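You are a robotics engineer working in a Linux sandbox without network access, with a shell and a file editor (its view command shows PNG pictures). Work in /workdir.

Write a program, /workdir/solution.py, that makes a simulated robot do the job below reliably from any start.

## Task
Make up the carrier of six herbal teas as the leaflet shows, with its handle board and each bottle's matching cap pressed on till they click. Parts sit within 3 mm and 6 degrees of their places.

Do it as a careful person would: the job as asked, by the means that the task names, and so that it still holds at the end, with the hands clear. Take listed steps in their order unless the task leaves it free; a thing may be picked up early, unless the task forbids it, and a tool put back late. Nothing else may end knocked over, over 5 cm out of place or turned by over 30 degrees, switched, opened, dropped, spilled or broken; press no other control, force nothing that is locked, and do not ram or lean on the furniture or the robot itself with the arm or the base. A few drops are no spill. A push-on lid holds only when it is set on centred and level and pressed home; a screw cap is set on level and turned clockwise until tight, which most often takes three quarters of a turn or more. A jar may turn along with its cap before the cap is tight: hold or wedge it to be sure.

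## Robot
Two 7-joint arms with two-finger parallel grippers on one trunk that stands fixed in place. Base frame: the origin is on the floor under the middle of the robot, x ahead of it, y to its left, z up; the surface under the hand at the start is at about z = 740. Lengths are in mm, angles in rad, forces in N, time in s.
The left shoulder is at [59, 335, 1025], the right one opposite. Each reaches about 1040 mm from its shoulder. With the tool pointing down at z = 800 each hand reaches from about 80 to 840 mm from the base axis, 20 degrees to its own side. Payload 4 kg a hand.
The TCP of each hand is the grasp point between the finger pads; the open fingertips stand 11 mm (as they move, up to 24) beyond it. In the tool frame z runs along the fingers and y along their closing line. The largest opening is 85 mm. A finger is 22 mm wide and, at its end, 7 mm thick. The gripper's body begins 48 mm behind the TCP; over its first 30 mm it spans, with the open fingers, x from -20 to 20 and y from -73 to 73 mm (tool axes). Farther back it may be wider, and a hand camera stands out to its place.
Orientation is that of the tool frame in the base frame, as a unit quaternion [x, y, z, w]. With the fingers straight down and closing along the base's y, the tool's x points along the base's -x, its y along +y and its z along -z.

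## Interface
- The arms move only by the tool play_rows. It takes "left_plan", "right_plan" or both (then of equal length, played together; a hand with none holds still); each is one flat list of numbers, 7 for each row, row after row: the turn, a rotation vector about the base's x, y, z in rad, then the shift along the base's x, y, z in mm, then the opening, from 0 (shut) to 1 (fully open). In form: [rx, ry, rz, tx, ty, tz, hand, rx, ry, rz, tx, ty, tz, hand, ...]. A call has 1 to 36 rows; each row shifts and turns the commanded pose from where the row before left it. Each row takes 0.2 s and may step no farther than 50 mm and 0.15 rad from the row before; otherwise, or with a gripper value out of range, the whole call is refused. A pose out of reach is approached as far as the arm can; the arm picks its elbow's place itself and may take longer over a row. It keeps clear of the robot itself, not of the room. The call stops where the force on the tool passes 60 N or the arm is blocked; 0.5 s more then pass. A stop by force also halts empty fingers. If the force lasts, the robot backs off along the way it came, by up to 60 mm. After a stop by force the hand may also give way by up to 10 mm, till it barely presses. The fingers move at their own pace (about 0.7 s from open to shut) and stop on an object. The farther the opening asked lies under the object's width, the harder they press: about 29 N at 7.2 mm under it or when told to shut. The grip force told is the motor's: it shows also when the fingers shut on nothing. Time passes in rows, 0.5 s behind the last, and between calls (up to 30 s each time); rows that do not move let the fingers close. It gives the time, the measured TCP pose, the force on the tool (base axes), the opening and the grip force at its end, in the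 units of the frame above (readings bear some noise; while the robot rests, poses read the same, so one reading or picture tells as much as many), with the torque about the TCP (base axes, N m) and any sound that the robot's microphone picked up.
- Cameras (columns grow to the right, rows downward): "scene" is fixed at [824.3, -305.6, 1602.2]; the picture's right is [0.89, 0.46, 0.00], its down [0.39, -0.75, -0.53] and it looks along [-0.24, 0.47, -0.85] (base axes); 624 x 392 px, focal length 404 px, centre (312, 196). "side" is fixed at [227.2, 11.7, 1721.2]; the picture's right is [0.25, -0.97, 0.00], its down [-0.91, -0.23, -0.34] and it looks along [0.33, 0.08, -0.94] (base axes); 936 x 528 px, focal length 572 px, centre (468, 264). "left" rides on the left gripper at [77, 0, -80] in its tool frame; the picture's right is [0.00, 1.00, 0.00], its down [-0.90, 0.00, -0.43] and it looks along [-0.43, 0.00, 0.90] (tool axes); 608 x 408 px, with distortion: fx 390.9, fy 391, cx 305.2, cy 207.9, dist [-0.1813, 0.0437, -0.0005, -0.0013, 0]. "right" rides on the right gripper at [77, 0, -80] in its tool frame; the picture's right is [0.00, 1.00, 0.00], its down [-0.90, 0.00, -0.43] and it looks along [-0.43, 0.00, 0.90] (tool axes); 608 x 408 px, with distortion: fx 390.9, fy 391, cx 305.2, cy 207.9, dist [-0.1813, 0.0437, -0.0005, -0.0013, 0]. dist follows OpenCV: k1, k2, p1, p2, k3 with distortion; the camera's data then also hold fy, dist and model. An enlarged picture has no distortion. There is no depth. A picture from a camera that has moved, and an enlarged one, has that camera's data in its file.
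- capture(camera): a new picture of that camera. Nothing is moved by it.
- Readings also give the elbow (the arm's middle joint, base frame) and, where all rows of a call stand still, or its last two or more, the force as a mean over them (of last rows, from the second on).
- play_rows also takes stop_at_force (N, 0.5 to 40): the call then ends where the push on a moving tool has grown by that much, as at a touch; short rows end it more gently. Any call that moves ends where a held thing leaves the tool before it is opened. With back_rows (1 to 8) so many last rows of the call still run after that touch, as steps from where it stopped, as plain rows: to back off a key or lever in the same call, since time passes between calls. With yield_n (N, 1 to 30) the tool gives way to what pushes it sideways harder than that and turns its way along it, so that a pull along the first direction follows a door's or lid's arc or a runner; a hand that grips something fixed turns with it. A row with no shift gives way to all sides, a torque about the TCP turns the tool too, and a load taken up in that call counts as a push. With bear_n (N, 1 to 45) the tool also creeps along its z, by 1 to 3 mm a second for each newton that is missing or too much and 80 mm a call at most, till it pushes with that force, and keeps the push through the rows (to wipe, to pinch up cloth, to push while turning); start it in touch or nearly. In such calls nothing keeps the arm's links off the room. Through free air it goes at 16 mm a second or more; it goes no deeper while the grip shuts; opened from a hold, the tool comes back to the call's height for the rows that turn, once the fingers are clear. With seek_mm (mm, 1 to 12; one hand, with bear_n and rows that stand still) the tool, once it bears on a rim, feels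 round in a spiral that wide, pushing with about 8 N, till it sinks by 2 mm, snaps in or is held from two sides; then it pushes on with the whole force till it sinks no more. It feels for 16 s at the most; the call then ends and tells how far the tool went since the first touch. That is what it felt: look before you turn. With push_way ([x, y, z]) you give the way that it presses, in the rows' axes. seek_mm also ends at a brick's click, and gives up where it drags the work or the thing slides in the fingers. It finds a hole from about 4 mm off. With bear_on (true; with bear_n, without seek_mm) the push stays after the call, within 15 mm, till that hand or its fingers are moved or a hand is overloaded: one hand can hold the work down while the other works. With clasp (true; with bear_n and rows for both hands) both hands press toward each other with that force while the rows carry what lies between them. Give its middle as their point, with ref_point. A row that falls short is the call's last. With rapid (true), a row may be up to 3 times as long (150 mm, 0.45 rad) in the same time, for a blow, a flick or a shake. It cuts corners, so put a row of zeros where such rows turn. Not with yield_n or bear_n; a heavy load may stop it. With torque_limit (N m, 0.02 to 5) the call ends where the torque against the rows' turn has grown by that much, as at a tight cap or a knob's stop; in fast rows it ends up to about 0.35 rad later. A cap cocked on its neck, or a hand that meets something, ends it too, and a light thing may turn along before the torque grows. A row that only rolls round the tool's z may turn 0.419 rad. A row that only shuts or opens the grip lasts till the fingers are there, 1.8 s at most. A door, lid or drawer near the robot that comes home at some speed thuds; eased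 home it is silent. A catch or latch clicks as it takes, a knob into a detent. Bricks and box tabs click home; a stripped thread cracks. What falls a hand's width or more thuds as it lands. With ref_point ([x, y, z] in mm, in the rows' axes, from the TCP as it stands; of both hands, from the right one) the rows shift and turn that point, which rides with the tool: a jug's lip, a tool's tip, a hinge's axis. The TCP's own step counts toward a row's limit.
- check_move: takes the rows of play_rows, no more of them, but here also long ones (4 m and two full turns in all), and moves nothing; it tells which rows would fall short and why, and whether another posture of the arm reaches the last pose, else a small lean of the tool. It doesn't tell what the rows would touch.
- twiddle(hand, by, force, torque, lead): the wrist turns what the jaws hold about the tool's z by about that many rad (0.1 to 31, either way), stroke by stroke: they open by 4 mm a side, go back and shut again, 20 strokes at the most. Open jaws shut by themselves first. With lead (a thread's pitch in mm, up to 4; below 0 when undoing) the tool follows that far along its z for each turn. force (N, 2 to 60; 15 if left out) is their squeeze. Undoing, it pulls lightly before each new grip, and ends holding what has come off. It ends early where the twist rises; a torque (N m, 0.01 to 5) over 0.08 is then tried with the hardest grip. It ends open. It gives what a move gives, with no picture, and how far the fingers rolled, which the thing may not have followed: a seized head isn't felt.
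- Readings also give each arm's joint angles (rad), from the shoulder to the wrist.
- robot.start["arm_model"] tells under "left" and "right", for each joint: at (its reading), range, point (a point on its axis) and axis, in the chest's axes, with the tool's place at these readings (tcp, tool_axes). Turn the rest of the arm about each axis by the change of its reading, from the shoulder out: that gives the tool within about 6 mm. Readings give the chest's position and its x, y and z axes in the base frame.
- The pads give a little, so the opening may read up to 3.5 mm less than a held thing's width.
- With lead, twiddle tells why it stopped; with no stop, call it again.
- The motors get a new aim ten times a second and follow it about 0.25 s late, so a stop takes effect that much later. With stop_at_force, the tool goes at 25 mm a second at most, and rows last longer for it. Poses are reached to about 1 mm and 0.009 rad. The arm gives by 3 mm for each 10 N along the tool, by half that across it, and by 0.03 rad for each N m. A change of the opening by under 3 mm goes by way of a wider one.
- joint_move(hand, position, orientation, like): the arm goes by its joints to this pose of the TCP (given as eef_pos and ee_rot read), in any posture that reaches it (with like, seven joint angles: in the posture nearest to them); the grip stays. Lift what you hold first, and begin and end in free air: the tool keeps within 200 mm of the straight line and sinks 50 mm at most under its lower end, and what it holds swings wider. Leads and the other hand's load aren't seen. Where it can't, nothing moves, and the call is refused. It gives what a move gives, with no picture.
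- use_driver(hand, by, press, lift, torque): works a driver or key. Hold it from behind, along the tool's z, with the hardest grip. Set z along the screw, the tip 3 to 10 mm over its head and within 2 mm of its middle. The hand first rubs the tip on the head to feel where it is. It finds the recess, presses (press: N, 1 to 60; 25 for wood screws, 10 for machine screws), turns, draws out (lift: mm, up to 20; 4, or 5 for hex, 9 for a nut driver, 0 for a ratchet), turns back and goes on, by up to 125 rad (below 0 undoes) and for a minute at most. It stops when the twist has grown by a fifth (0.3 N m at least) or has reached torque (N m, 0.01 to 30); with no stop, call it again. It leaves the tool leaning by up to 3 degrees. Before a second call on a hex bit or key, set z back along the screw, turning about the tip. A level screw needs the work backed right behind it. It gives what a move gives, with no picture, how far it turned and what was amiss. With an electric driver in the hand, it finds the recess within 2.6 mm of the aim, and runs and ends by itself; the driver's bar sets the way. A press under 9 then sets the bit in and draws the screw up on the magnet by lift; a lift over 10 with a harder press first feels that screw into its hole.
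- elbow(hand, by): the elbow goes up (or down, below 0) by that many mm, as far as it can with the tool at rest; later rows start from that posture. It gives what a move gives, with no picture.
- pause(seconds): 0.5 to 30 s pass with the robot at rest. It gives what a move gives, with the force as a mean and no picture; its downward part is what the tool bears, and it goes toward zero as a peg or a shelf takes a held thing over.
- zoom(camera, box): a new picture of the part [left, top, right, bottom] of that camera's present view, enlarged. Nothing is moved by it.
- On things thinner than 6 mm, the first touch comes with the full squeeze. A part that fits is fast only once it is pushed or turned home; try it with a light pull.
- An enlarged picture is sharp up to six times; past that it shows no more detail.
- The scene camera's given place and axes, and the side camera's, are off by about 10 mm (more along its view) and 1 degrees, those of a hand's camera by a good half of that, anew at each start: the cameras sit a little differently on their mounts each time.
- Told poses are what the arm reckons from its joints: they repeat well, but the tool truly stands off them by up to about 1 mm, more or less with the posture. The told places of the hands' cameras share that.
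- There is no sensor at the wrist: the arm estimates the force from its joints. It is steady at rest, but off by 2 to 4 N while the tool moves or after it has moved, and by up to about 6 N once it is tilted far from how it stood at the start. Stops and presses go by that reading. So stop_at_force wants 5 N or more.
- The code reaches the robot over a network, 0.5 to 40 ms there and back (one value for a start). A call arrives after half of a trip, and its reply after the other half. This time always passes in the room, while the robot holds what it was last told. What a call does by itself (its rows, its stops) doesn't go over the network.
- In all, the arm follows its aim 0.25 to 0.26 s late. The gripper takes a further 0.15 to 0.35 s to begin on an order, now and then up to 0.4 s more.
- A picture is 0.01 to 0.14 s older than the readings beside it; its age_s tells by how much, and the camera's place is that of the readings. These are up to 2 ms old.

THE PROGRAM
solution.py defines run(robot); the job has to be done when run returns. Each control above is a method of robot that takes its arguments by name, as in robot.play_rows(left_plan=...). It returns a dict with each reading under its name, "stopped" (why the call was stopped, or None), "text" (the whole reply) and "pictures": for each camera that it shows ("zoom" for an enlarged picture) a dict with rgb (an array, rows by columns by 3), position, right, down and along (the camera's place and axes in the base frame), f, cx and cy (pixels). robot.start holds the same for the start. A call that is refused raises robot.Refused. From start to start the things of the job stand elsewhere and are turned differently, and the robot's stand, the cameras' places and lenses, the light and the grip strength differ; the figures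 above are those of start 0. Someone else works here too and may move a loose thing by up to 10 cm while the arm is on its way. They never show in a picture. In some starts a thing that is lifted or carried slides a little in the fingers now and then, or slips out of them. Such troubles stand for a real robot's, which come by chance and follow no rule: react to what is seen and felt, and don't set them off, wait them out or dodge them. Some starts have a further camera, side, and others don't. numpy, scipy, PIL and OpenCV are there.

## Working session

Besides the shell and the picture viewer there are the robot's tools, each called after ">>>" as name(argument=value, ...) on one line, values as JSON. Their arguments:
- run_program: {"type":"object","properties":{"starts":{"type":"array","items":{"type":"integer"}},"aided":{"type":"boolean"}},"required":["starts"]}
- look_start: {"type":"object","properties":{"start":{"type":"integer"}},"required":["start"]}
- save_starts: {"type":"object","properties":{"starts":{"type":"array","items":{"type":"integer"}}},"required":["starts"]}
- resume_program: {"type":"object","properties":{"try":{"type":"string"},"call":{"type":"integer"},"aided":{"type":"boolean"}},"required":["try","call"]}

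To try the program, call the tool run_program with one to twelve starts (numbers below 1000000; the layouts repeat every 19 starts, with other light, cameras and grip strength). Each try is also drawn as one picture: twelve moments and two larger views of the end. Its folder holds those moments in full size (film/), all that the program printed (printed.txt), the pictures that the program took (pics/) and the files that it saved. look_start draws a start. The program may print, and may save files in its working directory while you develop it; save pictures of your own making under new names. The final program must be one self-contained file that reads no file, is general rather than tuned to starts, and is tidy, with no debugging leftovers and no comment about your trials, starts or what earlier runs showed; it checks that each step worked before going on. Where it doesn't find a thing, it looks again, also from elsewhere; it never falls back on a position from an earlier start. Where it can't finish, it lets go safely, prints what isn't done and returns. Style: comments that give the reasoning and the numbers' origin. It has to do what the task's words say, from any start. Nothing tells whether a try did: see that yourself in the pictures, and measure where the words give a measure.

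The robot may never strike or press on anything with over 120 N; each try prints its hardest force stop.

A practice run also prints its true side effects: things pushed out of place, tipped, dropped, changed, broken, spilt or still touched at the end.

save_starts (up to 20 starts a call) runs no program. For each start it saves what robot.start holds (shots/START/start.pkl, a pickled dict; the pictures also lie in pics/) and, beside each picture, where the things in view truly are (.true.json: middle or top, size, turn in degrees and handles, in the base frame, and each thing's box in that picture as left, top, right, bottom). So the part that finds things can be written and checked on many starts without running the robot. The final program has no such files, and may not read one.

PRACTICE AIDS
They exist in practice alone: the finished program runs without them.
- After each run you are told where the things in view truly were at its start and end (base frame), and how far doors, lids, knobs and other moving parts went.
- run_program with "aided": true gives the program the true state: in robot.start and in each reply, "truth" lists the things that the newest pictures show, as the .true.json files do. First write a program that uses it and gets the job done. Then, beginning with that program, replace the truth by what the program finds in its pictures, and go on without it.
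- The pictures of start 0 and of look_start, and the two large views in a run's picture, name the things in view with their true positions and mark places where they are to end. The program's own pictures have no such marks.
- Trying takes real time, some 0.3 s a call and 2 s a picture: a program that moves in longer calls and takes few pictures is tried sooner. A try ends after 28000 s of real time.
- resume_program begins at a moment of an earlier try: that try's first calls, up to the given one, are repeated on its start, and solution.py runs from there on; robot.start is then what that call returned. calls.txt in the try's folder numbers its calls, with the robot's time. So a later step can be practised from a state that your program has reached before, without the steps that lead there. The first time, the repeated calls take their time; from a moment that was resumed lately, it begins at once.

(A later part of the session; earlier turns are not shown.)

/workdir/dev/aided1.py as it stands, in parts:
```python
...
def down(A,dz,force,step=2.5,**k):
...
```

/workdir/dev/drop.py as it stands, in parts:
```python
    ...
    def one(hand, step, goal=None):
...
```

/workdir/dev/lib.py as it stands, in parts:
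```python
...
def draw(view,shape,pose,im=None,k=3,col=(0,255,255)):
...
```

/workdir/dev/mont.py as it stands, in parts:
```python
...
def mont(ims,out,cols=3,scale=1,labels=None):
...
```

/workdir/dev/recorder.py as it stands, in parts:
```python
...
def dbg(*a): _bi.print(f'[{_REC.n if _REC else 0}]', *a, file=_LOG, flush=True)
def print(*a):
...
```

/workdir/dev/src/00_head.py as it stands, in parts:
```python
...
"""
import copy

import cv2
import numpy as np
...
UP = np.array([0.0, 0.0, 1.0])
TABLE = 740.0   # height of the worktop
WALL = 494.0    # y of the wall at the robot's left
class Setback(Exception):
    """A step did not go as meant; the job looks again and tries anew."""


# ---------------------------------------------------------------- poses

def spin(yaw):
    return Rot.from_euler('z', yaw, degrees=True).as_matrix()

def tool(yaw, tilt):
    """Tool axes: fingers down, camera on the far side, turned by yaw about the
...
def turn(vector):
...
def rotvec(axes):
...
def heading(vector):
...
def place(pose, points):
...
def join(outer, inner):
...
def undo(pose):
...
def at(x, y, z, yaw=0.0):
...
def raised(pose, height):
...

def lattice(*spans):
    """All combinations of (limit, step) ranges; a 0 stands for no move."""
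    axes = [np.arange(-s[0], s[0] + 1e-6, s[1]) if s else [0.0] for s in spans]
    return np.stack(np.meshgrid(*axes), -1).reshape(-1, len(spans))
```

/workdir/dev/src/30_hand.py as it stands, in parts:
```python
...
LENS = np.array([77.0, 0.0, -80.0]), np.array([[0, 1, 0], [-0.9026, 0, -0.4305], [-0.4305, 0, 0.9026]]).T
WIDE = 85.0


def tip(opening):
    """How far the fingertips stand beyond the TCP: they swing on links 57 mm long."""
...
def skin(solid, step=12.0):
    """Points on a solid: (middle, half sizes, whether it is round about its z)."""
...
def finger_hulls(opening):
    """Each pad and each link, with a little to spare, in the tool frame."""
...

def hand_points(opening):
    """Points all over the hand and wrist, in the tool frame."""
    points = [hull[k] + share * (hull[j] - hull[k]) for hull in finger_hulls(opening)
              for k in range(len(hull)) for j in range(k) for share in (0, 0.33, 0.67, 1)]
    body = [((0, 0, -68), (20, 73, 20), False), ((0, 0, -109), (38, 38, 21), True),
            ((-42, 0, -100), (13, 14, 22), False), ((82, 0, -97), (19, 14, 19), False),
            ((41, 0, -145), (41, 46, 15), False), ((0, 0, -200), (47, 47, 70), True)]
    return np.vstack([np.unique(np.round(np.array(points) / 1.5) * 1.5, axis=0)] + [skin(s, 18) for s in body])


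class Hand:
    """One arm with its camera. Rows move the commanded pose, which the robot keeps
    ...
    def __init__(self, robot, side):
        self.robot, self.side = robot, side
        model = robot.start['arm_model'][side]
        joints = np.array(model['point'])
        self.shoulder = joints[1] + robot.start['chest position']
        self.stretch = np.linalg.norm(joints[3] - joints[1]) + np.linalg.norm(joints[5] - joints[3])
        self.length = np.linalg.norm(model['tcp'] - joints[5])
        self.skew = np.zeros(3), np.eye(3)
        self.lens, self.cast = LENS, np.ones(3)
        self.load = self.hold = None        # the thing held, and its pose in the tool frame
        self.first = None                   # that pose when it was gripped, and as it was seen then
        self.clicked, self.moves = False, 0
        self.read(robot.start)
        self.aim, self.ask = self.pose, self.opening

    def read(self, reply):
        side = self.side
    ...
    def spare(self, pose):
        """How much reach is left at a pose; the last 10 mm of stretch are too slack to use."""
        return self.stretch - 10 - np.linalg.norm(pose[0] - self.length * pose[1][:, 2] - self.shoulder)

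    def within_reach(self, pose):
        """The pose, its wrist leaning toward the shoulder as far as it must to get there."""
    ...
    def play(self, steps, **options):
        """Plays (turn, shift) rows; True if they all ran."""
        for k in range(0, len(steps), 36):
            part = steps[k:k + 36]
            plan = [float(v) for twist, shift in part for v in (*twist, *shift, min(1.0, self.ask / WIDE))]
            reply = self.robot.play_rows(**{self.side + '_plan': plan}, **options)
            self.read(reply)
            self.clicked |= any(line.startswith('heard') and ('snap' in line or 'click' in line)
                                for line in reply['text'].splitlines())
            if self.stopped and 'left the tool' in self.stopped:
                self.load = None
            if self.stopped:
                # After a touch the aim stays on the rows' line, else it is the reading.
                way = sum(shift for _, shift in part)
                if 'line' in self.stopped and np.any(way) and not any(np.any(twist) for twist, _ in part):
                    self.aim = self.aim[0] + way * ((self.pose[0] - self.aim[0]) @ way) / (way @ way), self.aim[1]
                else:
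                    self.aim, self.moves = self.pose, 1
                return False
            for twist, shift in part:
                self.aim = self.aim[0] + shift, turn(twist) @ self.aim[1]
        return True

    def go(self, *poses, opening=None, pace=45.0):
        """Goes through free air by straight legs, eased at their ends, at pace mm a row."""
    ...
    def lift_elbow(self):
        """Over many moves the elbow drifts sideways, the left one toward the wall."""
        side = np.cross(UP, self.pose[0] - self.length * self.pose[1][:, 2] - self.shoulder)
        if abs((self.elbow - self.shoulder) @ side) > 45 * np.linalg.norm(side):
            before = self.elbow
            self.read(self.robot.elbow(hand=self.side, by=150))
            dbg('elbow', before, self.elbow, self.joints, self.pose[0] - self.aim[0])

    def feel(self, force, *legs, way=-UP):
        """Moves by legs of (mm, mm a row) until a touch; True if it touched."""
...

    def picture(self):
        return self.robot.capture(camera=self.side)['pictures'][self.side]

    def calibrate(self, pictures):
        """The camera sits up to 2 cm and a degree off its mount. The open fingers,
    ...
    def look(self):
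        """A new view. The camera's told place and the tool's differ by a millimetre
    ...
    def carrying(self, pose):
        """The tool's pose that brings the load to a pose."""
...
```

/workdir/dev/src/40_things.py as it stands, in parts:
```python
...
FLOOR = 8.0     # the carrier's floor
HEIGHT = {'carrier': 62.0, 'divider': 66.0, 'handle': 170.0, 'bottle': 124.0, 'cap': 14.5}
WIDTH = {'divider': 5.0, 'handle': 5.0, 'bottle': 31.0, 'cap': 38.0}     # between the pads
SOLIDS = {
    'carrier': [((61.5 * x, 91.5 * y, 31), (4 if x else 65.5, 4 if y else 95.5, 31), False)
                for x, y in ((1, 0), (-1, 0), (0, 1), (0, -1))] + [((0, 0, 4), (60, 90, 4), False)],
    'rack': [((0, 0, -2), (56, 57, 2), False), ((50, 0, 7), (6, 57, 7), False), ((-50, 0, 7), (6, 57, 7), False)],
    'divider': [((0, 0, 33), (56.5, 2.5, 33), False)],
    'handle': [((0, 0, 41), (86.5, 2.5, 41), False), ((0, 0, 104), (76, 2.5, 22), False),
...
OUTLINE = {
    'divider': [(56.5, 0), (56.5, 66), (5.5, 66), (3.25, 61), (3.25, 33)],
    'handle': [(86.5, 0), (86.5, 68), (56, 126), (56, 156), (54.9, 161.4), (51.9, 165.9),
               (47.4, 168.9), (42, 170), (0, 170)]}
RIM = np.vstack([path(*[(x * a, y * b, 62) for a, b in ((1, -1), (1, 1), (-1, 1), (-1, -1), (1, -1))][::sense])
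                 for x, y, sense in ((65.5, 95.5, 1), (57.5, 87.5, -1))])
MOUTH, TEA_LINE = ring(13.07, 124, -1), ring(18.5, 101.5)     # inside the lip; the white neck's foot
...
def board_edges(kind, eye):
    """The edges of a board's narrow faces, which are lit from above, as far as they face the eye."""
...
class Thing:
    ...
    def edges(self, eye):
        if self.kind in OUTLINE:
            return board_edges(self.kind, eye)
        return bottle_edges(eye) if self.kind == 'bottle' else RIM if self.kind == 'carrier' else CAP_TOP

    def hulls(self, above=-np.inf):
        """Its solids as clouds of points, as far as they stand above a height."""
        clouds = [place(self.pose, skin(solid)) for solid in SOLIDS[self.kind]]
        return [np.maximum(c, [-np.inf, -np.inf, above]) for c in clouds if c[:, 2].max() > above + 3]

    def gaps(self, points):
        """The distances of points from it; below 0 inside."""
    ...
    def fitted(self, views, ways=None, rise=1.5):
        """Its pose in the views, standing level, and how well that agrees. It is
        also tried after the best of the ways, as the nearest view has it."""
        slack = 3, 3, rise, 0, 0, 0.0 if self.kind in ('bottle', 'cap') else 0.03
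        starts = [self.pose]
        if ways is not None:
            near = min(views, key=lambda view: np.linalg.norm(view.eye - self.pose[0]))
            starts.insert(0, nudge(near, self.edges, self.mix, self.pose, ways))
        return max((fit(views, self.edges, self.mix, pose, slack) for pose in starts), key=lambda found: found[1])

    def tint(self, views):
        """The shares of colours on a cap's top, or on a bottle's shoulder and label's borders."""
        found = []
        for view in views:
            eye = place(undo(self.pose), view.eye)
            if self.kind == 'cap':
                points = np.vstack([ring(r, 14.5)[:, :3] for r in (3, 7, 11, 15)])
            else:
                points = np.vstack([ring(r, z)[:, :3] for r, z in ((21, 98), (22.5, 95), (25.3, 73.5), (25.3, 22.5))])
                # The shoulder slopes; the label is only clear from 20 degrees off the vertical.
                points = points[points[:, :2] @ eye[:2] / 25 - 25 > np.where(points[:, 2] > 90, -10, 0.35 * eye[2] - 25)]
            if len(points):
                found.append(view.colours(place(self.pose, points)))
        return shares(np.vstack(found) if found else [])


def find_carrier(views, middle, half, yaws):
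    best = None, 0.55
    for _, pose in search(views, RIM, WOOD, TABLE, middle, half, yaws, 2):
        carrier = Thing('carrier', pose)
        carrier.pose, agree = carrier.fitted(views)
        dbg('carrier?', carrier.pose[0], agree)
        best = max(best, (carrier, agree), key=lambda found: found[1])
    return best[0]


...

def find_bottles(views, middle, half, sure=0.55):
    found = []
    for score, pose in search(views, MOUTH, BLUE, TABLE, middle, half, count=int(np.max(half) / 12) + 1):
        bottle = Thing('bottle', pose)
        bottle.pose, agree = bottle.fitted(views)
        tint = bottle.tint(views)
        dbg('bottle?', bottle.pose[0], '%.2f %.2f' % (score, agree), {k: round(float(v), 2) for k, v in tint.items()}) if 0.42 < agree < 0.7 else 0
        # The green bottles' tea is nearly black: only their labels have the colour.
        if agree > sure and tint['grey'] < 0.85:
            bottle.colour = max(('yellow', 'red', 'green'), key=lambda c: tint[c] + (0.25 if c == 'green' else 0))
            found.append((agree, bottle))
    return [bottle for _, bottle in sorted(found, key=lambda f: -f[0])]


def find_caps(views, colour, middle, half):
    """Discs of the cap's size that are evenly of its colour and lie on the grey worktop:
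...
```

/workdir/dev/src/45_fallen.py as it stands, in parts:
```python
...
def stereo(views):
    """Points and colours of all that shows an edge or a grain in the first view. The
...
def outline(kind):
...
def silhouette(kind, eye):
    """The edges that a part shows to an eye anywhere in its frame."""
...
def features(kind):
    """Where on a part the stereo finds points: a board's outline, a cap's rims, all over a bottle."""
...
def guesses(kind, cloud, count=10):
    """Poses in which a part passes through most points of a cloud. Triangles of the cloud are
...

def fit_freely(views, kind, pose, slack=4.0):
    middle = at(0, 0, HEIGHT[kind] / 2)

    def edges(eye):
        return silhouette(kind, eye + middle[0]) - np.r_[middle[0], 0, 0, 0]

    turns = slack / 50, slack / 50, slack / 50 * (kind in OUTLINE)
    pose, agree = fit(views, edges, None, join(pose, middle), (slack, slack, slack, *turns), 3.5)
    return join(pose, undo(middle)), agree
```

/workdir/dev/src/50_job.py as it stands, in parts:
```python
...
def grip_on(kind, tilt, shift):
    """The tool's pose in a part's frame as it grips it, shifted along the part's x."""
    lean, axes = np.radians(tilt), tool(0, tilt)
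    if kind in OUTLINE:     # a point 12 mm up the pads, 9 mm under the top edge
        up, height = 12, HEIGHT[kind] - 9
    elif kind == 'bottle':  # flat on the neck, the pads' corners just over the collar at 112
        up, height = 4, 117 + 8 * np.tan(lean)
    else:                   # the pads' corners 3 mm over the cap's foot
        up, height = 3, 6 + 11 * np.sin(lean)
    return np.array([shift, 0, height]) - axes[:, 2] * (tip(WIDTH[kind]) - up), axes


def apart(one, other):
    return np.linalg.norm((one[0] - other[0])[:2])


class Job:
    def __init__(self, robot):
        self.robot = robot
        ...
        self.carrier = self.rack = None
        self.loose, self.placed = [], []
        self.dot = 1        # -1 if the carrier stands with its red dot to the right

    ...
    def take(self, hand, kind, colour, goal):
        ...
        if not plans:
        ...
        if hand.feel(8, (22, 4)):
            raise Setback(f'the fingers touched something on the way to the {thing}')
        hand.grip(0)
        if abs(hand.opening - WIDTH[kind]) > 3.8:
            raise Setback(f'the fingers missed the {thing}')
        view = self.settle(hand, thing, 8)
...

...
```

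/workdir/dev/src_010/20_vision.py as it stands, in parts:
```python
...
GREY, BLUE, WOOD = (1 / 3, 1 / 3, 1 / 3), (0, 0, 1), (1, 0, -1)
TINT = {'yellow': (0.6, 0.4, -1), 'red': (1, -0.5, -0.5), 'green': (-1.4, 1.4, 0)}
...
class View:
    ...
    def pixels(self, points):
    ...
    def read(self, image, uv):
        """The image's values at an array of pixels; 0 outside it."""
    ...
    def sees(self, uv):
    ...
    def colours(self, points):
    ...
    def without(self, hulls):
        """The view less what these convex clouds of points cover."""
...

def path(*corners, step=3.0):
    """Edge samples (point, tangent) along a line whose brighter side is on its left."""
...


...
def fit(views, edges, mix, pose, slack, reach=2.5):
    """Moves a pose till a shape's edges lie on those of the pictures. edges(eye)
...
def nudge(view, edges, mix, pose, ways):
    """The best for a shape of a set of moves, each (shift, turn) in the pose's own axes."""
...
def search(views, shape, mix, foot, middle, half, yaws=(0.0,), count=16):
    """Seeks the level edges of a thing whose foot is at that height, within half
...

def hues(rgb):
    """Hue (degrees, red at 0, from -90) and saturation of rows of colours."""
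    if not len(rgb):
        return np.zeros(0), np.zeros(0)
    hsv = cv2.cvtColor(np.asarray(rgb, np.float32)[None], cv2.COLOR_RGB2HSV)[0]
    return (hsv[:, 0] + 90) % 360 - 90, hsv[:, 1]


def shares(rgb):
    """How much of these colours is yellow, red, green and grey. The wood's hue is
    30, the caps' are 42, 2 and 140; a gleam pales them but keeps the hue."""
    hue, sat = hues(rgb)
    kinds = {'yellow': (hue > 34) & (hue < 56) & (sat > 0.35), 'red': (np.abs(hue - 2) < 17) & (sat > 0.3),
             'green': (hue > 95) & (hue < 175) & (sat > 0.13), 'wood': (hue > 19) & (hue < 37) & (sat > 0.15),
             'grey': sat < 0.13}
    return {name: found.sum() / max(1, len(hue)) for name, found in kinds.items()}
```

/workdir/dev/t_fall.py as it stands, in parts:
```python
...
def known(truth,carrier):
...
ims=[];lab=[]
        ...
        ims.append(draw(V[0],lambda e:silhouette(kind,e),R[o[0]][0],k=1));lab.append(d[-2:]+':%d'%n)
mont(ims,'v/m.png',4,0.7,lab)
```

View /workdir/v/m.png

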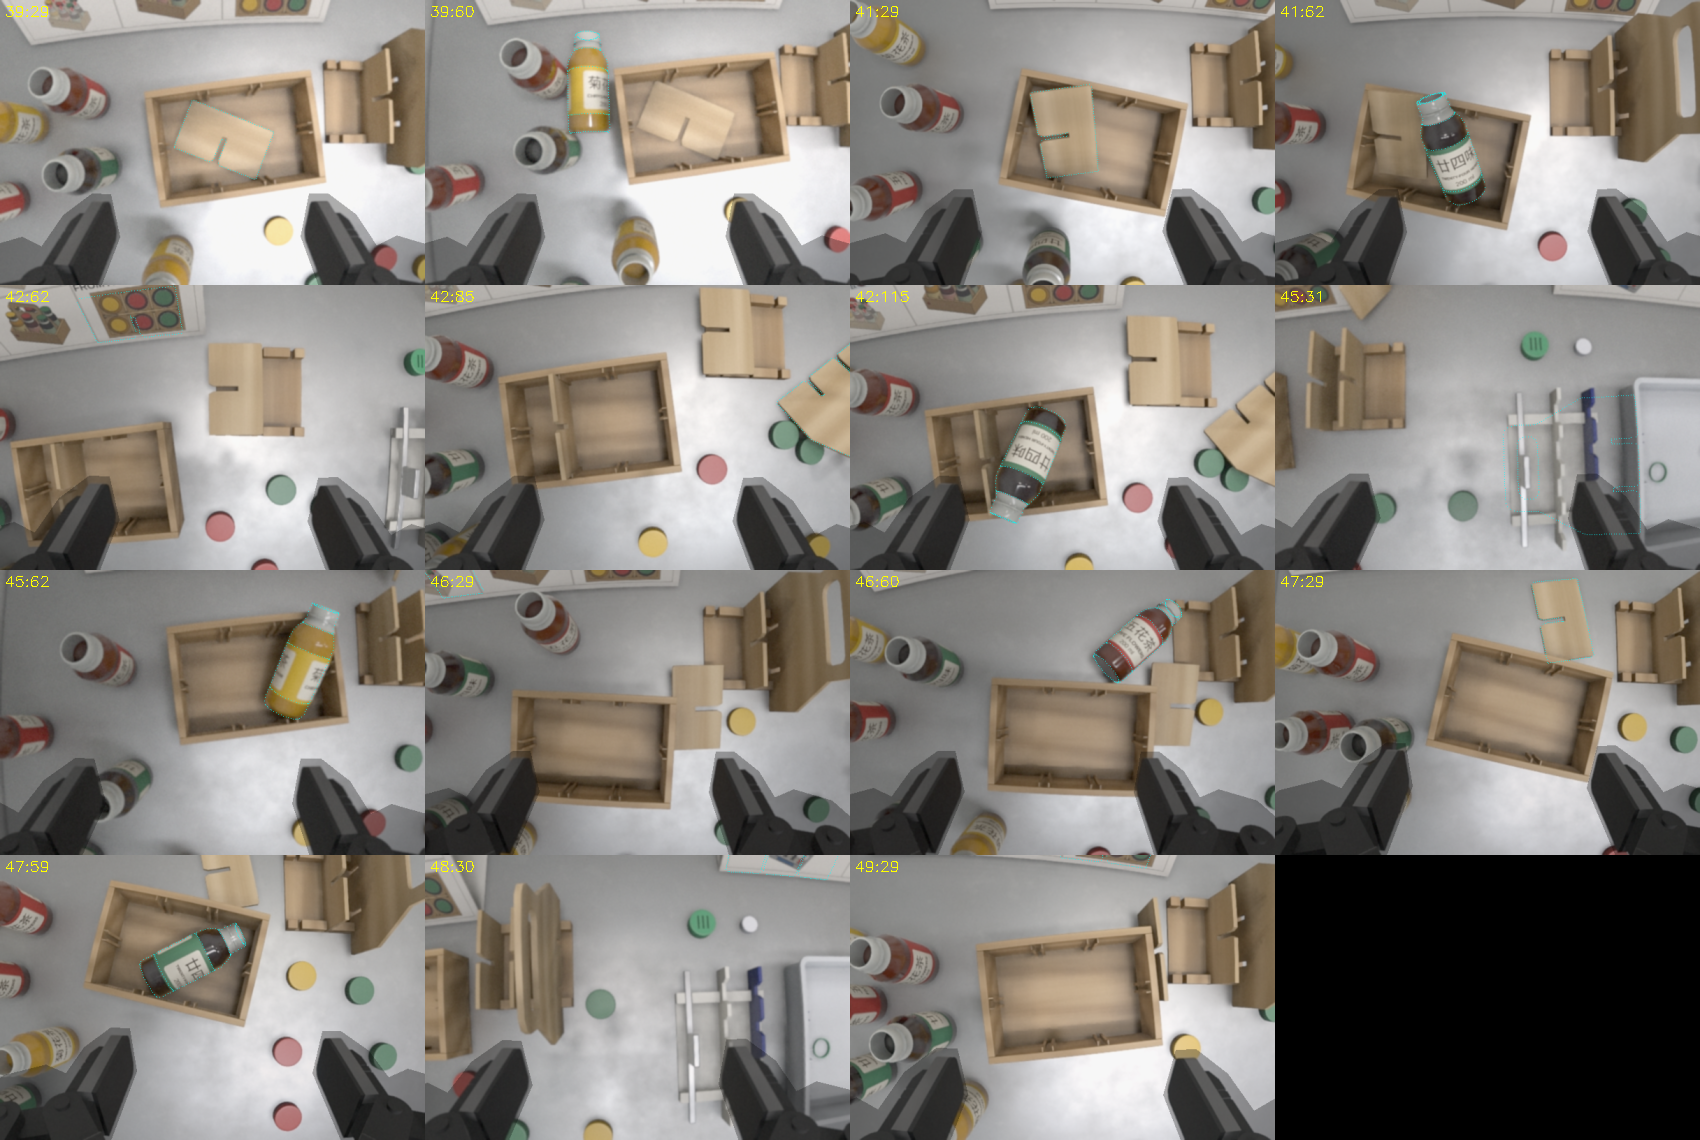

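```bash
cd /workdir && python - <<'EOF'
def sub(f,a,b):
    s=open(f).read();assert a in s,(f,a);open(f,'w').write(s.replace(a,b,1))
F='dev/src/45_fallen.py'
sub(F,'''    return join(pose, undo(middle)), agree
''','''    return join(pose, undo(middle)), agree


def judge(views, thing, known):
    """Fits a part in any pose, less what known things in front of it hide. Gives
    how well its edges agree, or 0 if it is not of the right colour."""
    middle = place(thing.pose, (0, 0, HEIGHT[thing.kind] / 2))
    hidden = [hull for t in known if apart(t.pose, thing.pose) < 300 for hull in t.hulls(middle[2] + 6)]
    views = [view.without(hidden) for view in views]
    thing.pose, agree = fit_freely(views, thing.kind, thing.pose)
    tint = thing.tint(views)
    if thing.kind == 'bottle':
        fitting = tea(tint) == thing.colour and tint[thing.colour] > 0.12
    else:
        fitting = tint[thing.colour or 'wood'] > 0.6
    points = place(thing.pose, features(thing.kind))
    free = points[:, 2].min() > TABLE - 8 and all((t.gaps(points) < -1.5).mean() < 0.1 for t in known)
    return agree * fitting * free


def find_fallen(views, cloud, kind, colour, known):
    """The best pose for a part among the points that no known thing accounts for.
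    Past x = 820 stands the leaflet, and no hand reaches anything there."""
    points = cloud[(cloud[:, 2] > TABLE + 2) & (cloud[:, 0] < 820)]
    points = points[np.min([t.gaps(points) for t in known], 0) > 2.5]
    if kind != 'bottle':
        votes = np.zeros(len(points))
        for view in views:
            painted = colour_map(view.rgb.reshape(-1, 3))[colour or 'wood'].reshape(view.clear.shape)
            uv = view.pixels(points[None])
            beside = view.read(cv2.dilate(painted.astype(np.float32), np.ones((7, 7))), uv) > 0.5
            votes += (view.sees(uv) * np.where(beside, 1, -2))[0]
        points = points[votes > 0]
    poses = guesses(kind, points)
    if kind in OUTLINE and len(points):
        # A board that stands shows little but its top edge.
        top = board_edges(kind, 999 * UP)
        high = points[np.abs(points[:, 2] - TABLE - HEIGHT[kind] - 5) < 12]
        for middle in high[:: 1 + len(high) // 3]:
            poses += [pose for _, pose in search(views, top[top[:, 2] == HEIGHT[kind]], WOOD, middle[2] - HEIGHT[kind],
                                                 middle, 60, np.arange(-90, 90, 3.0), 1)]
    things = [Thing(kind, pose, colour) for pose in poses]
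    return max([(judge(views, thing, known), thing) for thing in things] + [(0, None)], key=lambda found: found[0])
''')
sub('dev/src/20_vision.py','''def hues(rgb):
    """Hue (degrees, red at 0, from -90) and saturation of rows of colours."""
    if not len(rgb):
        return np.zeros(0), np.zeros(0)
    hsv = cv2.cvtColor(np.asarray(rgb, np.float32)[None], cv2.COLOR_RGB2HSV)[0]
    return (hsv[:, 0] + 90) % 360 - 90, hsv[:, 1]


def shares(rgb):
    """How much of these colours is yellow, red, green and grey. The wood's hue is
    30, the caps' are 42, 2 and 140; a gleam pales them but keeps the hue."""
    hue, sat = hues(rgb)
    kinds = {'yellow': (hue > 34) & (hue < 56) & (sat > 0.35), 'red': (np.abs(hue - 2) < 17) & (sat > 0.3),
             'green': (hue > 95) & (hue < 175) & (sat > 0.13), 'wood': (hue > 19) & (hue < 37) & (sat > 0.15),
             'grey': sat < 0.13}
    return {name: found.sum() / max(1, len(hue)) for name, found in kinds.items()}
''','''def colour_map(rgb):
    """Which of these colours are yellow, red, green, wood and grey. The wood's hue
    is 32 degrees, the caps' are 42, 2 and 140; a gleam pales them but keeps the hue."""
    hsv = cv2.cvtColor(np.asarray(rgb, np.float32)[None], cv2.COLOR_RGB2HSV)[0] if len(rgb) else np.zeros((0, 3))
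    hue, sat = (hsv[:, 0] + 90) % 360 - 90, hsv[:, 1]
    return {'yellow': (hue > 34) & (hue < 56) & (sat > 0.35), 'red': (np.abs(hue - 2) < 17) & (sat > 0.3),
            'green': (hue > 95) & (hue < 175) & (sat > 0.13), 'wood': (hue > 19) & (hue < 41) & (sat > 0.15),
            'grey': sat < 0.13}


def shares(rgb):
    return {name: found.sum() / max(1, len(found)) for name, found in colour_map(rgb).items()}
''')
T='dev/src/40_things.py'
sub(T,'''        """The shares of colours on a cap's top, or on a bottle's shoulder and label's borders."""''','''        """The shares of colours on a board's face, a cap's top, or a bottle's shoulder and label's borders."""''')
sub(T,'''            if self.kind == 'cap':
                points''','''            if self.kind in OUTLINE:
                rows = outline(self.kind)
                points = rows[:, :3] + 5 * np.cross(rows[:, 3:], (0, 1, 0))
            elif self.kind == 'cap':
                points''')
sub(T,'''        # The green bottles' tea is nearly black: only their labels have the colour.
        if agree > sure and tint['grey'] < 0.85:
            bottle.colour = max(('yellow', 'red', 'green'), key=lambda c: tint[c] + (0.25 if c == 'green' else 0))
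''','''        if agree > sure and tint['grey'] < 0.85:
            bottle.colour = tea(tint)
''')
sub(T,'''def find_carrier(''','''def tea(tint):
    """A bottle's colour. The green ones' tea is nearly black: only their labels have it."""
    return max(TINT, key=lambda colour: tint[colour] + (0.25 if colour == 'green' else 0))


def find_carrier(''')
s=open('dev/src/50_job.py').read();a='''def apart(one, other):
    return np.linalg.norm((one[0] - other[0])[:2])


''';assert a in s;open('dev/src/50_job.py','w').write(s.replace(a,''))
sub('dev/src/00_head.py','def lattice(',a+'def lattice(')
s=open('dev/t_fall.py').read();i=s.index("    Q=P[");j=s.index("mont(ims")
s=s[:i]+'''    a,th=find_fallen([V[0],*V[5:]] if len(V)>5 else V,P,kind,name.split()[0] if ' ' in name else None,K)
    print(d[-2:],n,name,'%.1fs'%(time.time()-t0),'truth',[(t['centre'],t['tilt']) for t in tr[-1:]],'-> %.2f'%a,*((place(th.pose,(0,0,HEIGHT[kind]/2)).round(1),'tilt %.0f'%np.degrees(np.arccos(th.pose[1][2,2])),'%.2f'%th.tint(V)[th.colour or 'wood']) if a else ()))
    if a: ims.append(draw(V[0],lambda e:silhouette(kind,e),th.pose,k=1));lab.append(d[-2:]+':%d'%n)
'''+s[j:]
open('dev/t_fall.py','w').write(s)
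EOF
time python dev/t_fall.py
```

```text
38 30 divider 5.7s truth [] -> 0.71 [753.9 -36.  778. ] tilt 1 1.00
38 61 yellow bottle 4.4s truth [] -> 0.00
39 29 divider 6.2s truth [([699.0, 120.0, 750.0], 90)] -> 0.80 [ 699.9  119.3  750.5] tilt 90 1.00
39 60 yellow bottle 5.1s truth [([745.0, 245.0, 765.0], 90)] -> 0.58 [ 745.   244.5  766.1] tilt 90 0.66
41 29 divider 5.5s truth [([681.0, 152.0, 778.0], 91)] -> 0.74 [ 682.5  152.1  780.3] tilt 90 1.00
41 62 green bottle 6.5s truth [([678.0, 105.0, 795.0], 65)] -> 0.53 [ 679.4  105.7  795.6] tilt 65 0.43
42 62 divider 5.6s truth [([751.0, -43.0, 760.0], 90)] -> 0.76 [750.4 -44.4 761.3] tilt 90 1.00
42 85 handle 4.4s truth [([650.0, -234.0, 776.0], 67)] -> 0.70 [ 651.2 -235.4  780.3] tilt 63 1.00
42 115 green bottle 5.5s truth [([623.0, 111.0, 795.0], 65)] -> 0.59 [ 622.5  109.8  795.4] tilt 66 0.44
45 31 handle 3.7s truth [([945.0, -96.0, 811.0], 108)] -> 0.25 [ 743.4   13.2  807.8] tilt 94 0.65
45 62 yellow bottle 5.2s truth [([714.0, 76.0, 795.0], 65)] -> 0.55 [ 714.8   77.1  794.9] tilt 64 0.85
46 29 divider 5.1s truth [([667.0, -6.0, 755.0], 90)] -> 0.82 [667.9  -6.8 754.4] tilt 90 1.00
46 60 red bottle 4.5s truth [([746.0, 36.0, 765.0], 90)] -> 0.55 [ 746.9   35.6  765.5] tilt 90 0.65
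47 29 divider 5.8s truth [([777.0, 59.0, 742.0], 90)] -> 0.92 [ 776.1   59.5  743.6] tilt 90 1.00
47 59 green bottle 5.9s truth [([650.0, 101.0, 773.0], 90)] -> 0.62 [ 649.4  100.3  773.6] tilt 90 0.45
48 30 handle 6.6s truth [([734.0, -120.0, 836.0], 8)] -> 0.65 [ 733.1 -120.   835. ] tilt 9 1.00
48 60 red bottle 4.0s truth [] -> 0.00
49 29 divider 5.5s truth [([728.0, 14.0, 773.0], 0)] -> 0.84 [ 727.5   13.8  774. ] tilt 0 1.00
49 61 yellow bottle 4.4s truth [] -> 0.00
real	1m41.553s
user	1m26.079s
sys	0m17.040s
```

```bash
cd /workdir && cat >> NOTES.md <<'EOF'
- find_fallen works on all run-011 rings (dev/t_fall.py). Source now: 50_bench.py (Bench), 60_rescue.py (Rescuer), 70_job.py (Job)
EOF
python - <<'EOF'
def sub(f,a,b):
    s=open(f).read();assert a in s,(f,a);open(f,'w').write(s.replace(a,b,1))
H='dev/src/30_hand.py'
sub('dev/src/00_head.py','def lattice(','''def backed(pose, length):
    """A tool's pose drawn back along its fingers."""
    return pose[0] - length * pose[1][:, 2], pose[1]


def along(way, count=9):
    """Poses spread over the straight legs of a way."""
    return [(a[0] + s * (b[0] - a[0]), turn(s * rotvec(b[1] @ a[1].T)) @ a[1])
            for a, b in zip(way, way[1:]) for s in np.linspace(0, 1, count)]


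def unit(vector):
    return vector / (np.linalg.norm(vector) + 1e-9)


def angle(one, other):
    return np.arccos(np.clip(unit(one) @ unit(other), -1, 1))


def lattice(''')
sub(H,'''def hand_points(opening):
    """Points all over the hand and wrist, in the tool frame."""''','''@functools.lru_cache(maxsize=32)
def hand_points(opening):
    """Points all over the hand and wrist, in the tool frame."""''')
sub('dev/src/00_head.py','import copy\n','import copy\nimport functools\n')
sub(H,'''        self.stretch = np.linalg.norm(joints[3] - joints[1]) + np.linalg.norm(joints[5] - joints[3])
''','''        self.upper, self.fore = np.linalg.norm(joints[3] - joints[1]), np.linalg.norm(joints[5] - joints[3])
''')
sub(H,'''        self.clicked, self.moves = False, 0
''','''        self.clicked, self.moves = False, 0
        self.width = 0.0                    # of the load between the pads
        self.rest = PARK[side]
        self.posture = None                 # the joint angles at rest
''')
sub(H,'''        return self.stretch - 10 - np.linalg.norm(pose[0] - self.length * pose[1][:, 2] - self.shoulder)
''','''        return self.upper + self.fore - 10 - np.linalg.norm(backed(pose, self.length)[0] - self.shoulder)

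    def strain(self, pose):
        """How near the wrist's joints are to their stops (3.05, 2.04 and 3.05 rad) with the
        elbow up, or the wrist to being straight, where it flips. Past 1 it is too near."""
        wrist, fingers = backed(pose, self.length)[0] - self.shoulder, pose[1][:, 2]
        far, side = np.linalg.norm(wrist), unit(np.cross(UP, wrist))
        dip = np.arccos(np.clip((far ** 2 + self.fore ** 2 - self.upper ** 2) / (2 * far * self.fore), -1, 1))
        forearm = turn(dip * side) @ wrist
        hinge, bend = np.cross(forearm, fingers), angle(forearm, fingers)
        return max(angle(hinge, side) / 2.3, bend / 1.9, 0.2 / (bend + 0.01), 300 / far,
                   angle(np.cross(fingers, hinge), pose[1][:, 0]) / 2.6)

    def route(self, start, goal):
        """The straight way, or if that strains the wrist, one through an easy pose."""
        def worst(way):
            return max(self.strain(pose) for pose in along(way))

        if worst([start, goal]) < max(0.9, self.strain(start), self.strain(goal)) + 0.1:
            return [start, goal]
        middle = (start[0] + goal[0]) / 2
        return min(([start, self.within_reach((middle, tool(yaw, tilt))), goal]
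                    for yaw in range(-90, 91, 45) for tilt in (0, 20)), key=worst)
''')
sub(H,"pose[0] - self.length * self.pose[1][:, 2] - self.shoulder)\n        if abs(".replace("pose[0] - self.length * self","self.pose[0] - self.length * self"),"backed(self.pose, self.length)[0] - self.shoulder)\n        if abs(")
sub(H,'''WIDE = 85.0
''','''WIDE = 85.0
# Where each hand rests, out of the other's way.
PARK = {'left': (np.array([480.0, 320, 1030]), tool(0, 5)), 'right': (np.array([480.0, -380, 1030]), tool(0, 15))}
''')
sub(H,'''            if self.stopped and 'left the tool' in self.stopped:
                self.load = None
''','''            if self.load and (self.opening < self.width - 3.9 or 'left the tool' in (self.stopped or '')):
                self.aim, self.moves, load, self.load = self.pose, 1, self.load, None
                raise Setback(f'the {load} has slipped out', self.pose[0])
''')
sub(H,'''    def picture(self):''','''    def let_go(self, opening):
        """Opens in two goes: the loose pads keep a part upright while it settles."""
        self.load = None
        self.grip(self.width + 3)
        self.grip(opening)

    def picture(self):''')
sub('dev/src/00_head.py','''    """A step did not go as meant; the job looks again and tries anew."""
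''','''    """A step did not go as meant; the job looks again and tries anew.
    If a part is lost, place is where to look for it first."""

    def __init__(self, what, place=None):
        super().__init__(what)
        self.place = place
''')
s=open(H).read()
s+='''
    def load_points(self):
        return place(self.hold, self.load.points()) if self.load else np.zeros((0, 3))
'''
open(H,'w').write(s)
sub('dev/src/40_things.py','''    def hulls(self''','''    def middle(self):
        return place(self.pose, (0, 0, HEIGHT[self.kind] / 2))

    def points(self):
        return np.vstack([skin(solid) for solid in SOLIDS[self.kind]])

    def hulls(self''')
sub('dev/src/45_fallen.py','''    middle = place(thing.pose, (0, 0, HEIGHT[thing.kind] / 2))
    hidden = [hull for t in known if apart(t.pose, thing.pose) < 300 for hull in t.hulls(middle[2] + 6)]''','''    hidden = [hull for t in known if apart(t.pose, thing.pose) < 300 for hull in t.hulls(thing.middle()[2] + 6)]''')
sub('dev/src/45_fallen.py','''    things = [Thing(kind, pose, colour) for pose in poses]''','''    if kind == 'bottle':
        poses += [pose for _, pose in search(views, MOUTH, BLUE, TABLE + FLOOR, known[0].pose[0], 100, count=6)]
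    things = [Thing(kind, pose, colour) for pose in poses]''')
EOF
rm dev/src/50_job.py
cat > dev/src/50_bench.py <<'EOF'


# ---------------------------------------------------------------- the bench

TOP = TABLE + FLOOR + HEIGHT['handle']      # nothing stands taller
# The left camera's x and y at z = 1150, and the tool's tilt: at 25 it looks straight down.
SURVEY = [(590, 310, 12), (700, 310, 25), (700, 80, 25), (700, -100, 25), (590, -60, 12), (570, 130, 15)]
ELSEWHERE = [(520, 230, 0), (640, 390, 18), (750, 200, 32), (730, -20, 32), (640, -150, 15), (520, -80, 0)]


class Bench:
    """Knows where things are, and moves the hands among them."""

    def __init__(self, robot):
        self.robot = robot
        self.left, self.right = Hand(robot, 'left'), Hand(robot, 'right')
        self.carrier = self.rack = None
        self.loose, self.fallen, self.placed = [], [], []
        self.views = []     # those of the last survey
        self.dot = 1        # -1 if the carrier stands with its red dot to the right

    def other(self, hand):
        return self.right if hand is self.left else self.left

    def things(self):
        return [t for t in (self.carrier, self.rack) if t] + self.loose + self.fallen + self.placed

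    def move_carrier(self, pose):
        self.carrier.pose = pose
        for thing in self.placed:
            thing.pose = join(pose, thing.seat)

    def outside(self, thing):
        return (np.abs(place(undo(self.carrier.pose), thing.pose[0])[:2]) > (65.5, 95.5)).any()

    def goal(self, seat):
        x, y, z, yaw = seat
        return join(self.carrier.pose, at(x, self.dot * y, z, yaw))

    def clearance(self, points, but=None):
        gaps = [t.gaps(points).min() for t in self.things()
                if t is not but and np.linalg.norm(t.pose[0] - points[0]) < 450]
        return min(gaps + [WALL - 8 - points[:, 1].max()])

    def travel(self, hand, goal=None, opening=None, above=False):
        """Up, across and down; with above, it stops over the goal. Anything may have been
        moved since it was seen, so the crossing is over the tallest thing there is. Boards
        only move between the rack and the carrier, and are carried just over those."""
        fingers, load = hand_points(round(hand.opening)), hand.load_points()

        def under(height, pose):
            return max(0.0, height - place(pose, np.vstack([fingers, load]))[:, 2].min())

        def free(pose):
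            return (self.clearance(place(pose, load)) > 9 and self.clearance(place(pose, fingers)) > 1 and
                    all(t.gaps(place(pose, load)).min() > 30 for t in self.loose if t.kind == 'bottle'))

        low = (TABLE + 32, TABLE + 92) if goal and hand.load and hand.load.kind in OUTLINE and hand.first else ()
        for height in low + (TOP + 14,):
            way = hand.route(*(hand.within_reach(raised(p, under(height, p))) for p in (hand.aim, goal or hand.aim)))
            dip = max(under(height - 8, pose) for pose in along(way))
            way = [hand.within_reach(raised(pose, dip)) for pose in way]
            if height > TOP or all(free(pose) for pose in along(way, 15)):
                break
        # The first 30 mm are straight up, before the wrist leans for reach.
        way.insert(0, hand.within_reach(raised(hand.aim, min(30, under(height, hand.aim)))))
        way += [goal] if goal and not above else []
        way = [b for a, b in zip([hand.aim] + way, way)
               if np.linalg.norm(a[0] - b[0]) + 100 * np.linalg.norm(a[1] - b[1]) > 0.5]
        hand.go(*way or [hand.aim], opening=opening, pace=30 if hand.load else 45)
        hand.lift_elbow()

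    def park(self, hand):
        """Takes a hand to its rest, and there to its usual posture if the wrist has flipped."""
        self.travel(hand, hand.rest)
        if np.abs(np.subtract(hand.joints, hand.posture)).max() > 1.5:
            dbg('POSTURE', hand.joints, hand.posture)
            hand.read(self.robot.joint_move(hand=hand.side, position=hand.rest[0].tolist(), like=hand.posture,
                                            orientation=Rot.from_matrix(hand.rest[1]).as_quat().tolist()))
            hand.aim, hand.moves = hand.pose, 1

    def look_from(self, hand, x, y, z, tilt):
        camera = np.array([x, y, z], float), tool(0, tilt)
        self.travel(hand, hand.within_reach(join(camera, (-LENS[0], np.eye(3)))), WIDE)
        return hand.look()

    def unfold(self, hand):
        """At the start the last joint is near its stop. Half a turn, away from the stop,
        brings the camera to the far side; the pictures on the way true the camera."""
        pictures = [self.robot.start['pictures'][hand.side]]
        left = hand is self.left
        yaw = 90 if (hand.joints[6] > 0) != left else -90
        for pose in ((np.array([480.0, 150 if left else -220, 1030]), tool(yaw, 5)), hand.rest):
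            hand.go(pose, opening=WIDE)
            pictures.append(hand.picture())
        hand.posture = hand.joints
        for shift in (40, -80, 40):
            if hand.calibrate(pictures):
                break
            hand.go((hand.aim[0] + [shift, 0, 0], hand.aim[1]))
            pictures.append(hand.picture())
        return [hand.view(picture) for picture in pictures]

    def missing(self, wanted):
        """The sorts of part that the steps want and that aren't standing anywhere."""
        have, lacking = [(t.kind, t.colour) for t in self.loose], []
        for step in wanted:
            have.remove(step[:2]) if step[:2] in have else lacking.append(step[:2])
        return lacking

    def survey(self, wanted, views=()):
        """Finds the carrier and all parts that stand loose. If fewer are seen than
        the steps still to do want, it looks from elsewhere too."""
        self.views, before = list(views), [t for t in self.loose if t.kind in OUTLINE]
        views, carrier = self.views, None
        for places in (SURVEY, ELSEWHERE):
            views += [self.look_from(self.left, x, y, 1150, tilt) for x, y, tilt in places]
            hidden = [hull for t in self.placed for hull in t.hulls(TABLE + HEIGHT['carrier'] + 13)]
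            carrier = find_carrier(views, hidden, self.carrier) or carrier
            if not carrier:
                continue
            self.carrier = carrier
            self.move_carrier(carrier.pose)
            found = find_bottles(views, (600, 150), (300, 340))
            found += [cap for colour in TINT for cap in find_caps(views, colour, (600, 70), (300, 410))]
            for kind in {step[0] for step in wanted} & set(OUTLINE):
                found += find_boards(views, kind, [t.pose for t in before if t.kind == kind])
            self.loose = [t for t in found if self.outside(t)]
            dividers = [t.pose for t in self.loose if t.kind == 'divider']
            if len(dividers) == 2 and not self.rack:        # its middle slot is the one on the right
                self.rack = Thing('rack', min(dividers, key=lambda pose: pose[0][1]))
            dbg('survey', self.carrier.pose[0], heading(self.carrier.pose[1][:, 0]), [(str(t), t.pose[0].round().tolist()) for t in self.loose], 'missing', self.missing(wanted))
            if not self.missing(wanted):
                break
        if not carrier:
            raise Setback('the carrier was not found')

    def find_dot(self):
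        """The red dot is on one long face, 80 mm from its middle and 37 up. If that spot
        of the near face is bare wood, the carrier stands the other way round."""
        spot, views = place(self.carrier.pose, [-65.5, 80, 37] + lattice(0, (3, 1.5), (3, 1.5))), list(self.views)
        hidden = [hull for t in self.loose if t.pose[0][0] < spot[0, 0] for hull in t.hulls()]
        for aside in (0, -90, 90, None):
            seen = [shares(view.without(hidden).colours(spot)) for view in views
                    if unit(spot[0] - view.eye) @ self.carrier.pose[1][:, 0] > 0.15]
            dbg('dot', ['%.2f/%.2f' % (s['red'], s['wood']) for s in seen])
            if any(s['red'] > 0.3 for s in seen):
                return 1
            if aside is not None:
                views.append(self.look_from(self.left, spot[0, 0] - 110, spot[0, 1] + aside, 1100, 18))
        return -1 if any(s['wood'] > 0.9 for s in seen) else 1
EOF
cat > dev/src/60_rescue.py <<'EOF'


# ---------------------------------------------------------------- getting parts back

SITES = [(730, -70), (650, 120), (560, -90), (680, -240), (690, 310), (500, 280), (470, 60), (500, -300)]
MEETING = np.array([460.0, -20, 1000])      # where a part changes hands, over the low caps
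Pinch = collections.namedtuple('Pinch', 'pose middle width deeper cost')


@functools.lru_cache(maxsize=None)
def pinches(kind):
    """All ways to hold a part, in its own frame. Each begins as the middle between the pads,
    their closing line, the way in, the width, and how far past the middle the pads'
    leading corner must get and may get. The pose is that of the fingertips."""
    x, y, z = np.eye(3)
    turns = [spin(yaw) for yaw in range(0, 180, 15)]
    if kind in OUTLINE:
        rows = outline(kind)
        inward = np.cross(rows[:, 3:], y)
        ways = [(row[:3] + 9 * way, y, way, 5, 9, 12) for row, way in zip(rows[::4], inward[::4])
                if Thing(kind, at(0, 0, 0)).gaps(row[None, :3] - 3 * way)[0] > 0]
        # Flat, a divider is held across its height and the handle by the bar over its hole.
        height, width, half = (33, 66, 44) if kind == 'divider' else (161.5, 17, 22)
        ways += [(shift * x + height * z, z, way, width, 0.5, 6)
                 for shift in range(-half, half + 1, 11) for way in (y, -y)]
    elif kind == 'bottle':
        ways = [(height * z, a @ y, side * a @ x, width, 9, 13) for a in turns for side in (1, -1)
                for height, width in ((25, 50.6), (45, 50.6), (58, 50.6), (72, 50.6), (119, 31))]
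        ways += [(118 * z, a @ y, -z, 31, 4, 5) for a in turns]
    else:
        ways = [(7.25 * z, a @ y, side * z, 38, 1, 5) for a in turns for side in (1, -1)]
        ways += [(7.25 * z, z, side * a @ x, 14.5, -4, 2) for a in turns[::2] for side in (1, -1)]
    found = []
    for middle, line, way, width, least, most in ways:
        for lean in np.radians([0, 12, -12, 24, -24, 36, -36, 46, -46]):
            fingers = turn(lean * line) @ way
            tips = middle + fingers * (least - 11 * abs(np.sin(lean))) / np.cos(lean)
            # The farther the weight hangs from the pads, the sooner the part swings in them.
            cost = abs(lean) + np.linalg.norm(middle - 0.45 * HEIGHT[kind] * z) / HEIGHT[kind]
            found += [Pinch((tips, np.column_stack([np.cross(side * line, fingers), side * line, fingers])),
                            middle, width, most - least, cost) for side in (1, -1)]
    return found


def spread(pinch):
    """The opening on the way in."""
    return round(pinch.width + (14 if pinch.width == 5 else 10))


def closed(pinch):
    return backed(pinch.pose, tip(pinch.width))


def reaching(pinch):
    """Points of the open hand at a pinch and on its way in."""
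    points = hand_points(spread(pinch))
    return np.vstack([place(backed(pinch.pose, tip(spread(pinch)) + back), points) for back in (0, 15, 45)])


def upright(pinch):
    """Whether the part can be set on its foot from that pinch."""
    return pinch.pose[1][2, 2] < -0.68 and abs(pinch.pose[1][2, 1]) < 0.1


def bare(views, points):
    """Whether most views that have these points of the worktop show it grey and without an edge."""
    votes = []
    for view in views:
        uv = view.pixels(points)
        if view.sees(uv).all():
            rise = [np.abs(view.read(view.rgb, uv + d) - view.read(view.rgb, uv - d)).mean(1) for d in 2 * np.eye(2)]
            votes.append(np.max(rise) < 22 and shares(view.read(view.rgb, uv))['grey'] > 0.97)
    return len(votes) and np.mean(votes) > 0.3


class Rescuer(Bench):
    """Finds a part that has fallen, however it lies, and stands it on the worktop again."""

    def scan(self, x, y):
        hand, x = self.left if y > -110 else self.right, np.clip(x, 520, 720)
        self.park(self.other(hand))
        views = [self.look_from(hand, x + dx, min(y, 360) + dy, 1110, 25 if x > 600 else 15)
                 for dx, dy in ((0, 0), (40, 0), (0, 40), (-40, 0), (0, -40))]
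        return views[0], stereo(views)

    def seek(self, kind, colour, near):
        """Scans where the part was lost and then all over. Gives the part and the cloud of all else."""
        views, cloud = list(self.views), np.zeros((0, 3))
        for site in ([] if near is None else [near[:2]]) + SITES:
            view, points = self.scan(*site)
            views, cloud = views + [view], np.vstack([cloud, points])
            agree, thing = find_fallen(nearest(views, view.eye, 6), points, kind, colour, self.things())
            dbg('seek', kind, site, '%.2f' % agree, thing.middle() if agree else '')
            if agree > 0.4 and np.linalg.norm(thing.middle()[:2] - site) > 70:
                view, points = self.scan(*thing.middle()[:2])
                views, cloud = views + [view], np.vstack([cloud, points])
                agree, thing = find_fallen(nearest(views, view.eye, 6), points, kind, colour, self.things(), [thing.pose])
            if agree > (0.42 if kind == 'bottle' else 0.52):
                dbg('FOUND', thing, '%.2f' % agree, thing.middle(), 'tilt %.0f' % np.degrees(angle(thing.pose[1][:, 2], UP)))
                cloud = cloud[cloud[:, 2] > TABLE + 7]
                return thing, cloud[np.min([t.gaps(cloud) for t in self.things() + [thing]], 0) > 5]
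        raise Setback(f'no {Thing(kind, None, colour)} was found')

    def pick_ways(self, thing, cloud):
        """The pinches that a hand can get to, as (cost, hand, pinch), the best first."""
        tree, alone, ways = cKDTree(cloud), Thing(thing.kind, at(0, 0, 0)), []
        for pinch in pinches(thing.kind):
            pose = join(thing.pose, closed(pinch))
            tilt = angle(pose[1][:, 2], -UP)
            hands = [hand for hand in (self.left, self.right)
                     if tilt < 1.05 and hand.spare(raised(pose, 10)) > 0 and hand.strain(pose) < 1]
            points = reaching(pinch) if hands else None
            if not hands or alone.gaps(points).min() < 1:
                continue
            points = place(thing.pose, points)
            room = min(self.clearance(points, thing), tree.query(points, distance_upper_bound=12)[0].min() - 1.5)
            if room > 0.3 and points[:, 2].min() > TABLE - 1.5:
                tried = sum(np.linalg.norm(pose[0] - p) + 40 * np.linalg.norm(pose[1] - a) < 25 for p, a in self.tried)
                cost = pinch.cost + tilt + 3 / min(room, 8) + 2 * tried + 1.5 * (not upright(pinch))
                ways += [(cost + hand.strain(pose) + 10 / (10 + hand.spare(pose)), hand, pinch) for hand in hands]
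        return sorted(ways, key=lambda way: way[0])

    def meeting(self, giver, kind, given):
        """How the other hand can take over so that it can stand the part up: its pinch,
        and the part's pose in the air in which both wrists are most at ease."""
        taker, alone, ways = self.other(giver), Thing(kind, at(0, 0, 0)), []
        held = closed(given)
        tree = cKDTree(np.vstack([place(held, hand_points(round(given.width))), reaching(given)]))
        for pinch in filter(upright, pinches(kind)):
            points = reaching(pinch)
            between = angle(held[1][:, 2], pinch.pose[1][:, 2])
            room = tree.query(points, distance_upper_bound=30)[0].min() if between > 1.2 else 0
            if room > (6 if kind == 'cap' else 9) and alone.gaps(points).min() > 1:
                ways.append((pinch.cost + 20 / min(room, 30), pinch))
        best = np.inf, None, None
        for cost, pinch in sorted(ways, key=lambda way: way[0])[:12]:
            across = unit(pinch.pose[1][:, 2] - held[1][:, 2])      # toward the giver's wrist
            for yaw in (-30, 0, 30):
                side = spin(yaw) @ [0, 1 if giver is self.left else -1, 0]
                level = Rot.align_vectors([side], [across])[0].as_matrix()
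                for roll in np.radians(np.arange(0, 360, 20)):
                    axes = turn(roll * side) @ level
                    pose = MEETING - axes @ (held[0] + pinch.pose[0]) / 2, axes
                    tools = join(pose, held), join(pose, closed(pinch))
                    strain = max(giver.strain(tools[0]), taker.strain(tools[1]))
                    rising = max(t[1][2, 2] for t in tools)
                    # An open bottle's mouth never points down.
                    if strain < 1 and rising < 0.1 and (kind != 'bottle' or axes[2, 2] > -0.1):
                        best = min(best, (cost + 2 * strain + rising, pinch, pose), key=lambda found: found[0])
        return best[1:]

    def close_on(self, hand, thing, pinch):
        """From 45 mm before a pinch: looks, feels its way in as deep as it may, and grips."""
        giver = self.other(hand)
        view = hand.look()
        if giver.load is thing:
            view = view.without([place(giver.pose, hull) for hull in finger_hulls(giver.opening)])
        pose, agree = fit_freely([view], thing.kind, thing.pose, 2.0, 0.0)
        dbg('close_on', thing, pose[0] - thing.pose[0], '%.2f' % agree)
        if agree < 0.2:
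            raise Setback(f'the {thing} has moved', thing.middle())
        thing.pose = pose if agree > 0.4 else thing.pose
        tips = join(thing.pose, pinch.pose)
        way, ready = tips[1][:, 2], backed(tips, tip(spread(pinch)))
        hand.go(backed(ready, 35), pace=15)
        touched = hand.feel(7, (27, 3), (8 + pinch.deeper, 1), way=way)
        short = (ready[0] - hand.pose[0]) @ way
        dbg('felt', touched, '%.1f' % short)
        if short > 2.5:
            raise Setback(f'the fingers touched something on the way to the {thing}', thing.middle())
        # The tips swing forward as the fingers close.
        hand.go(backed(hand.pose if touched else hand.aim, tip(pinch.width) - tip(spread(pinch))), pace=10)
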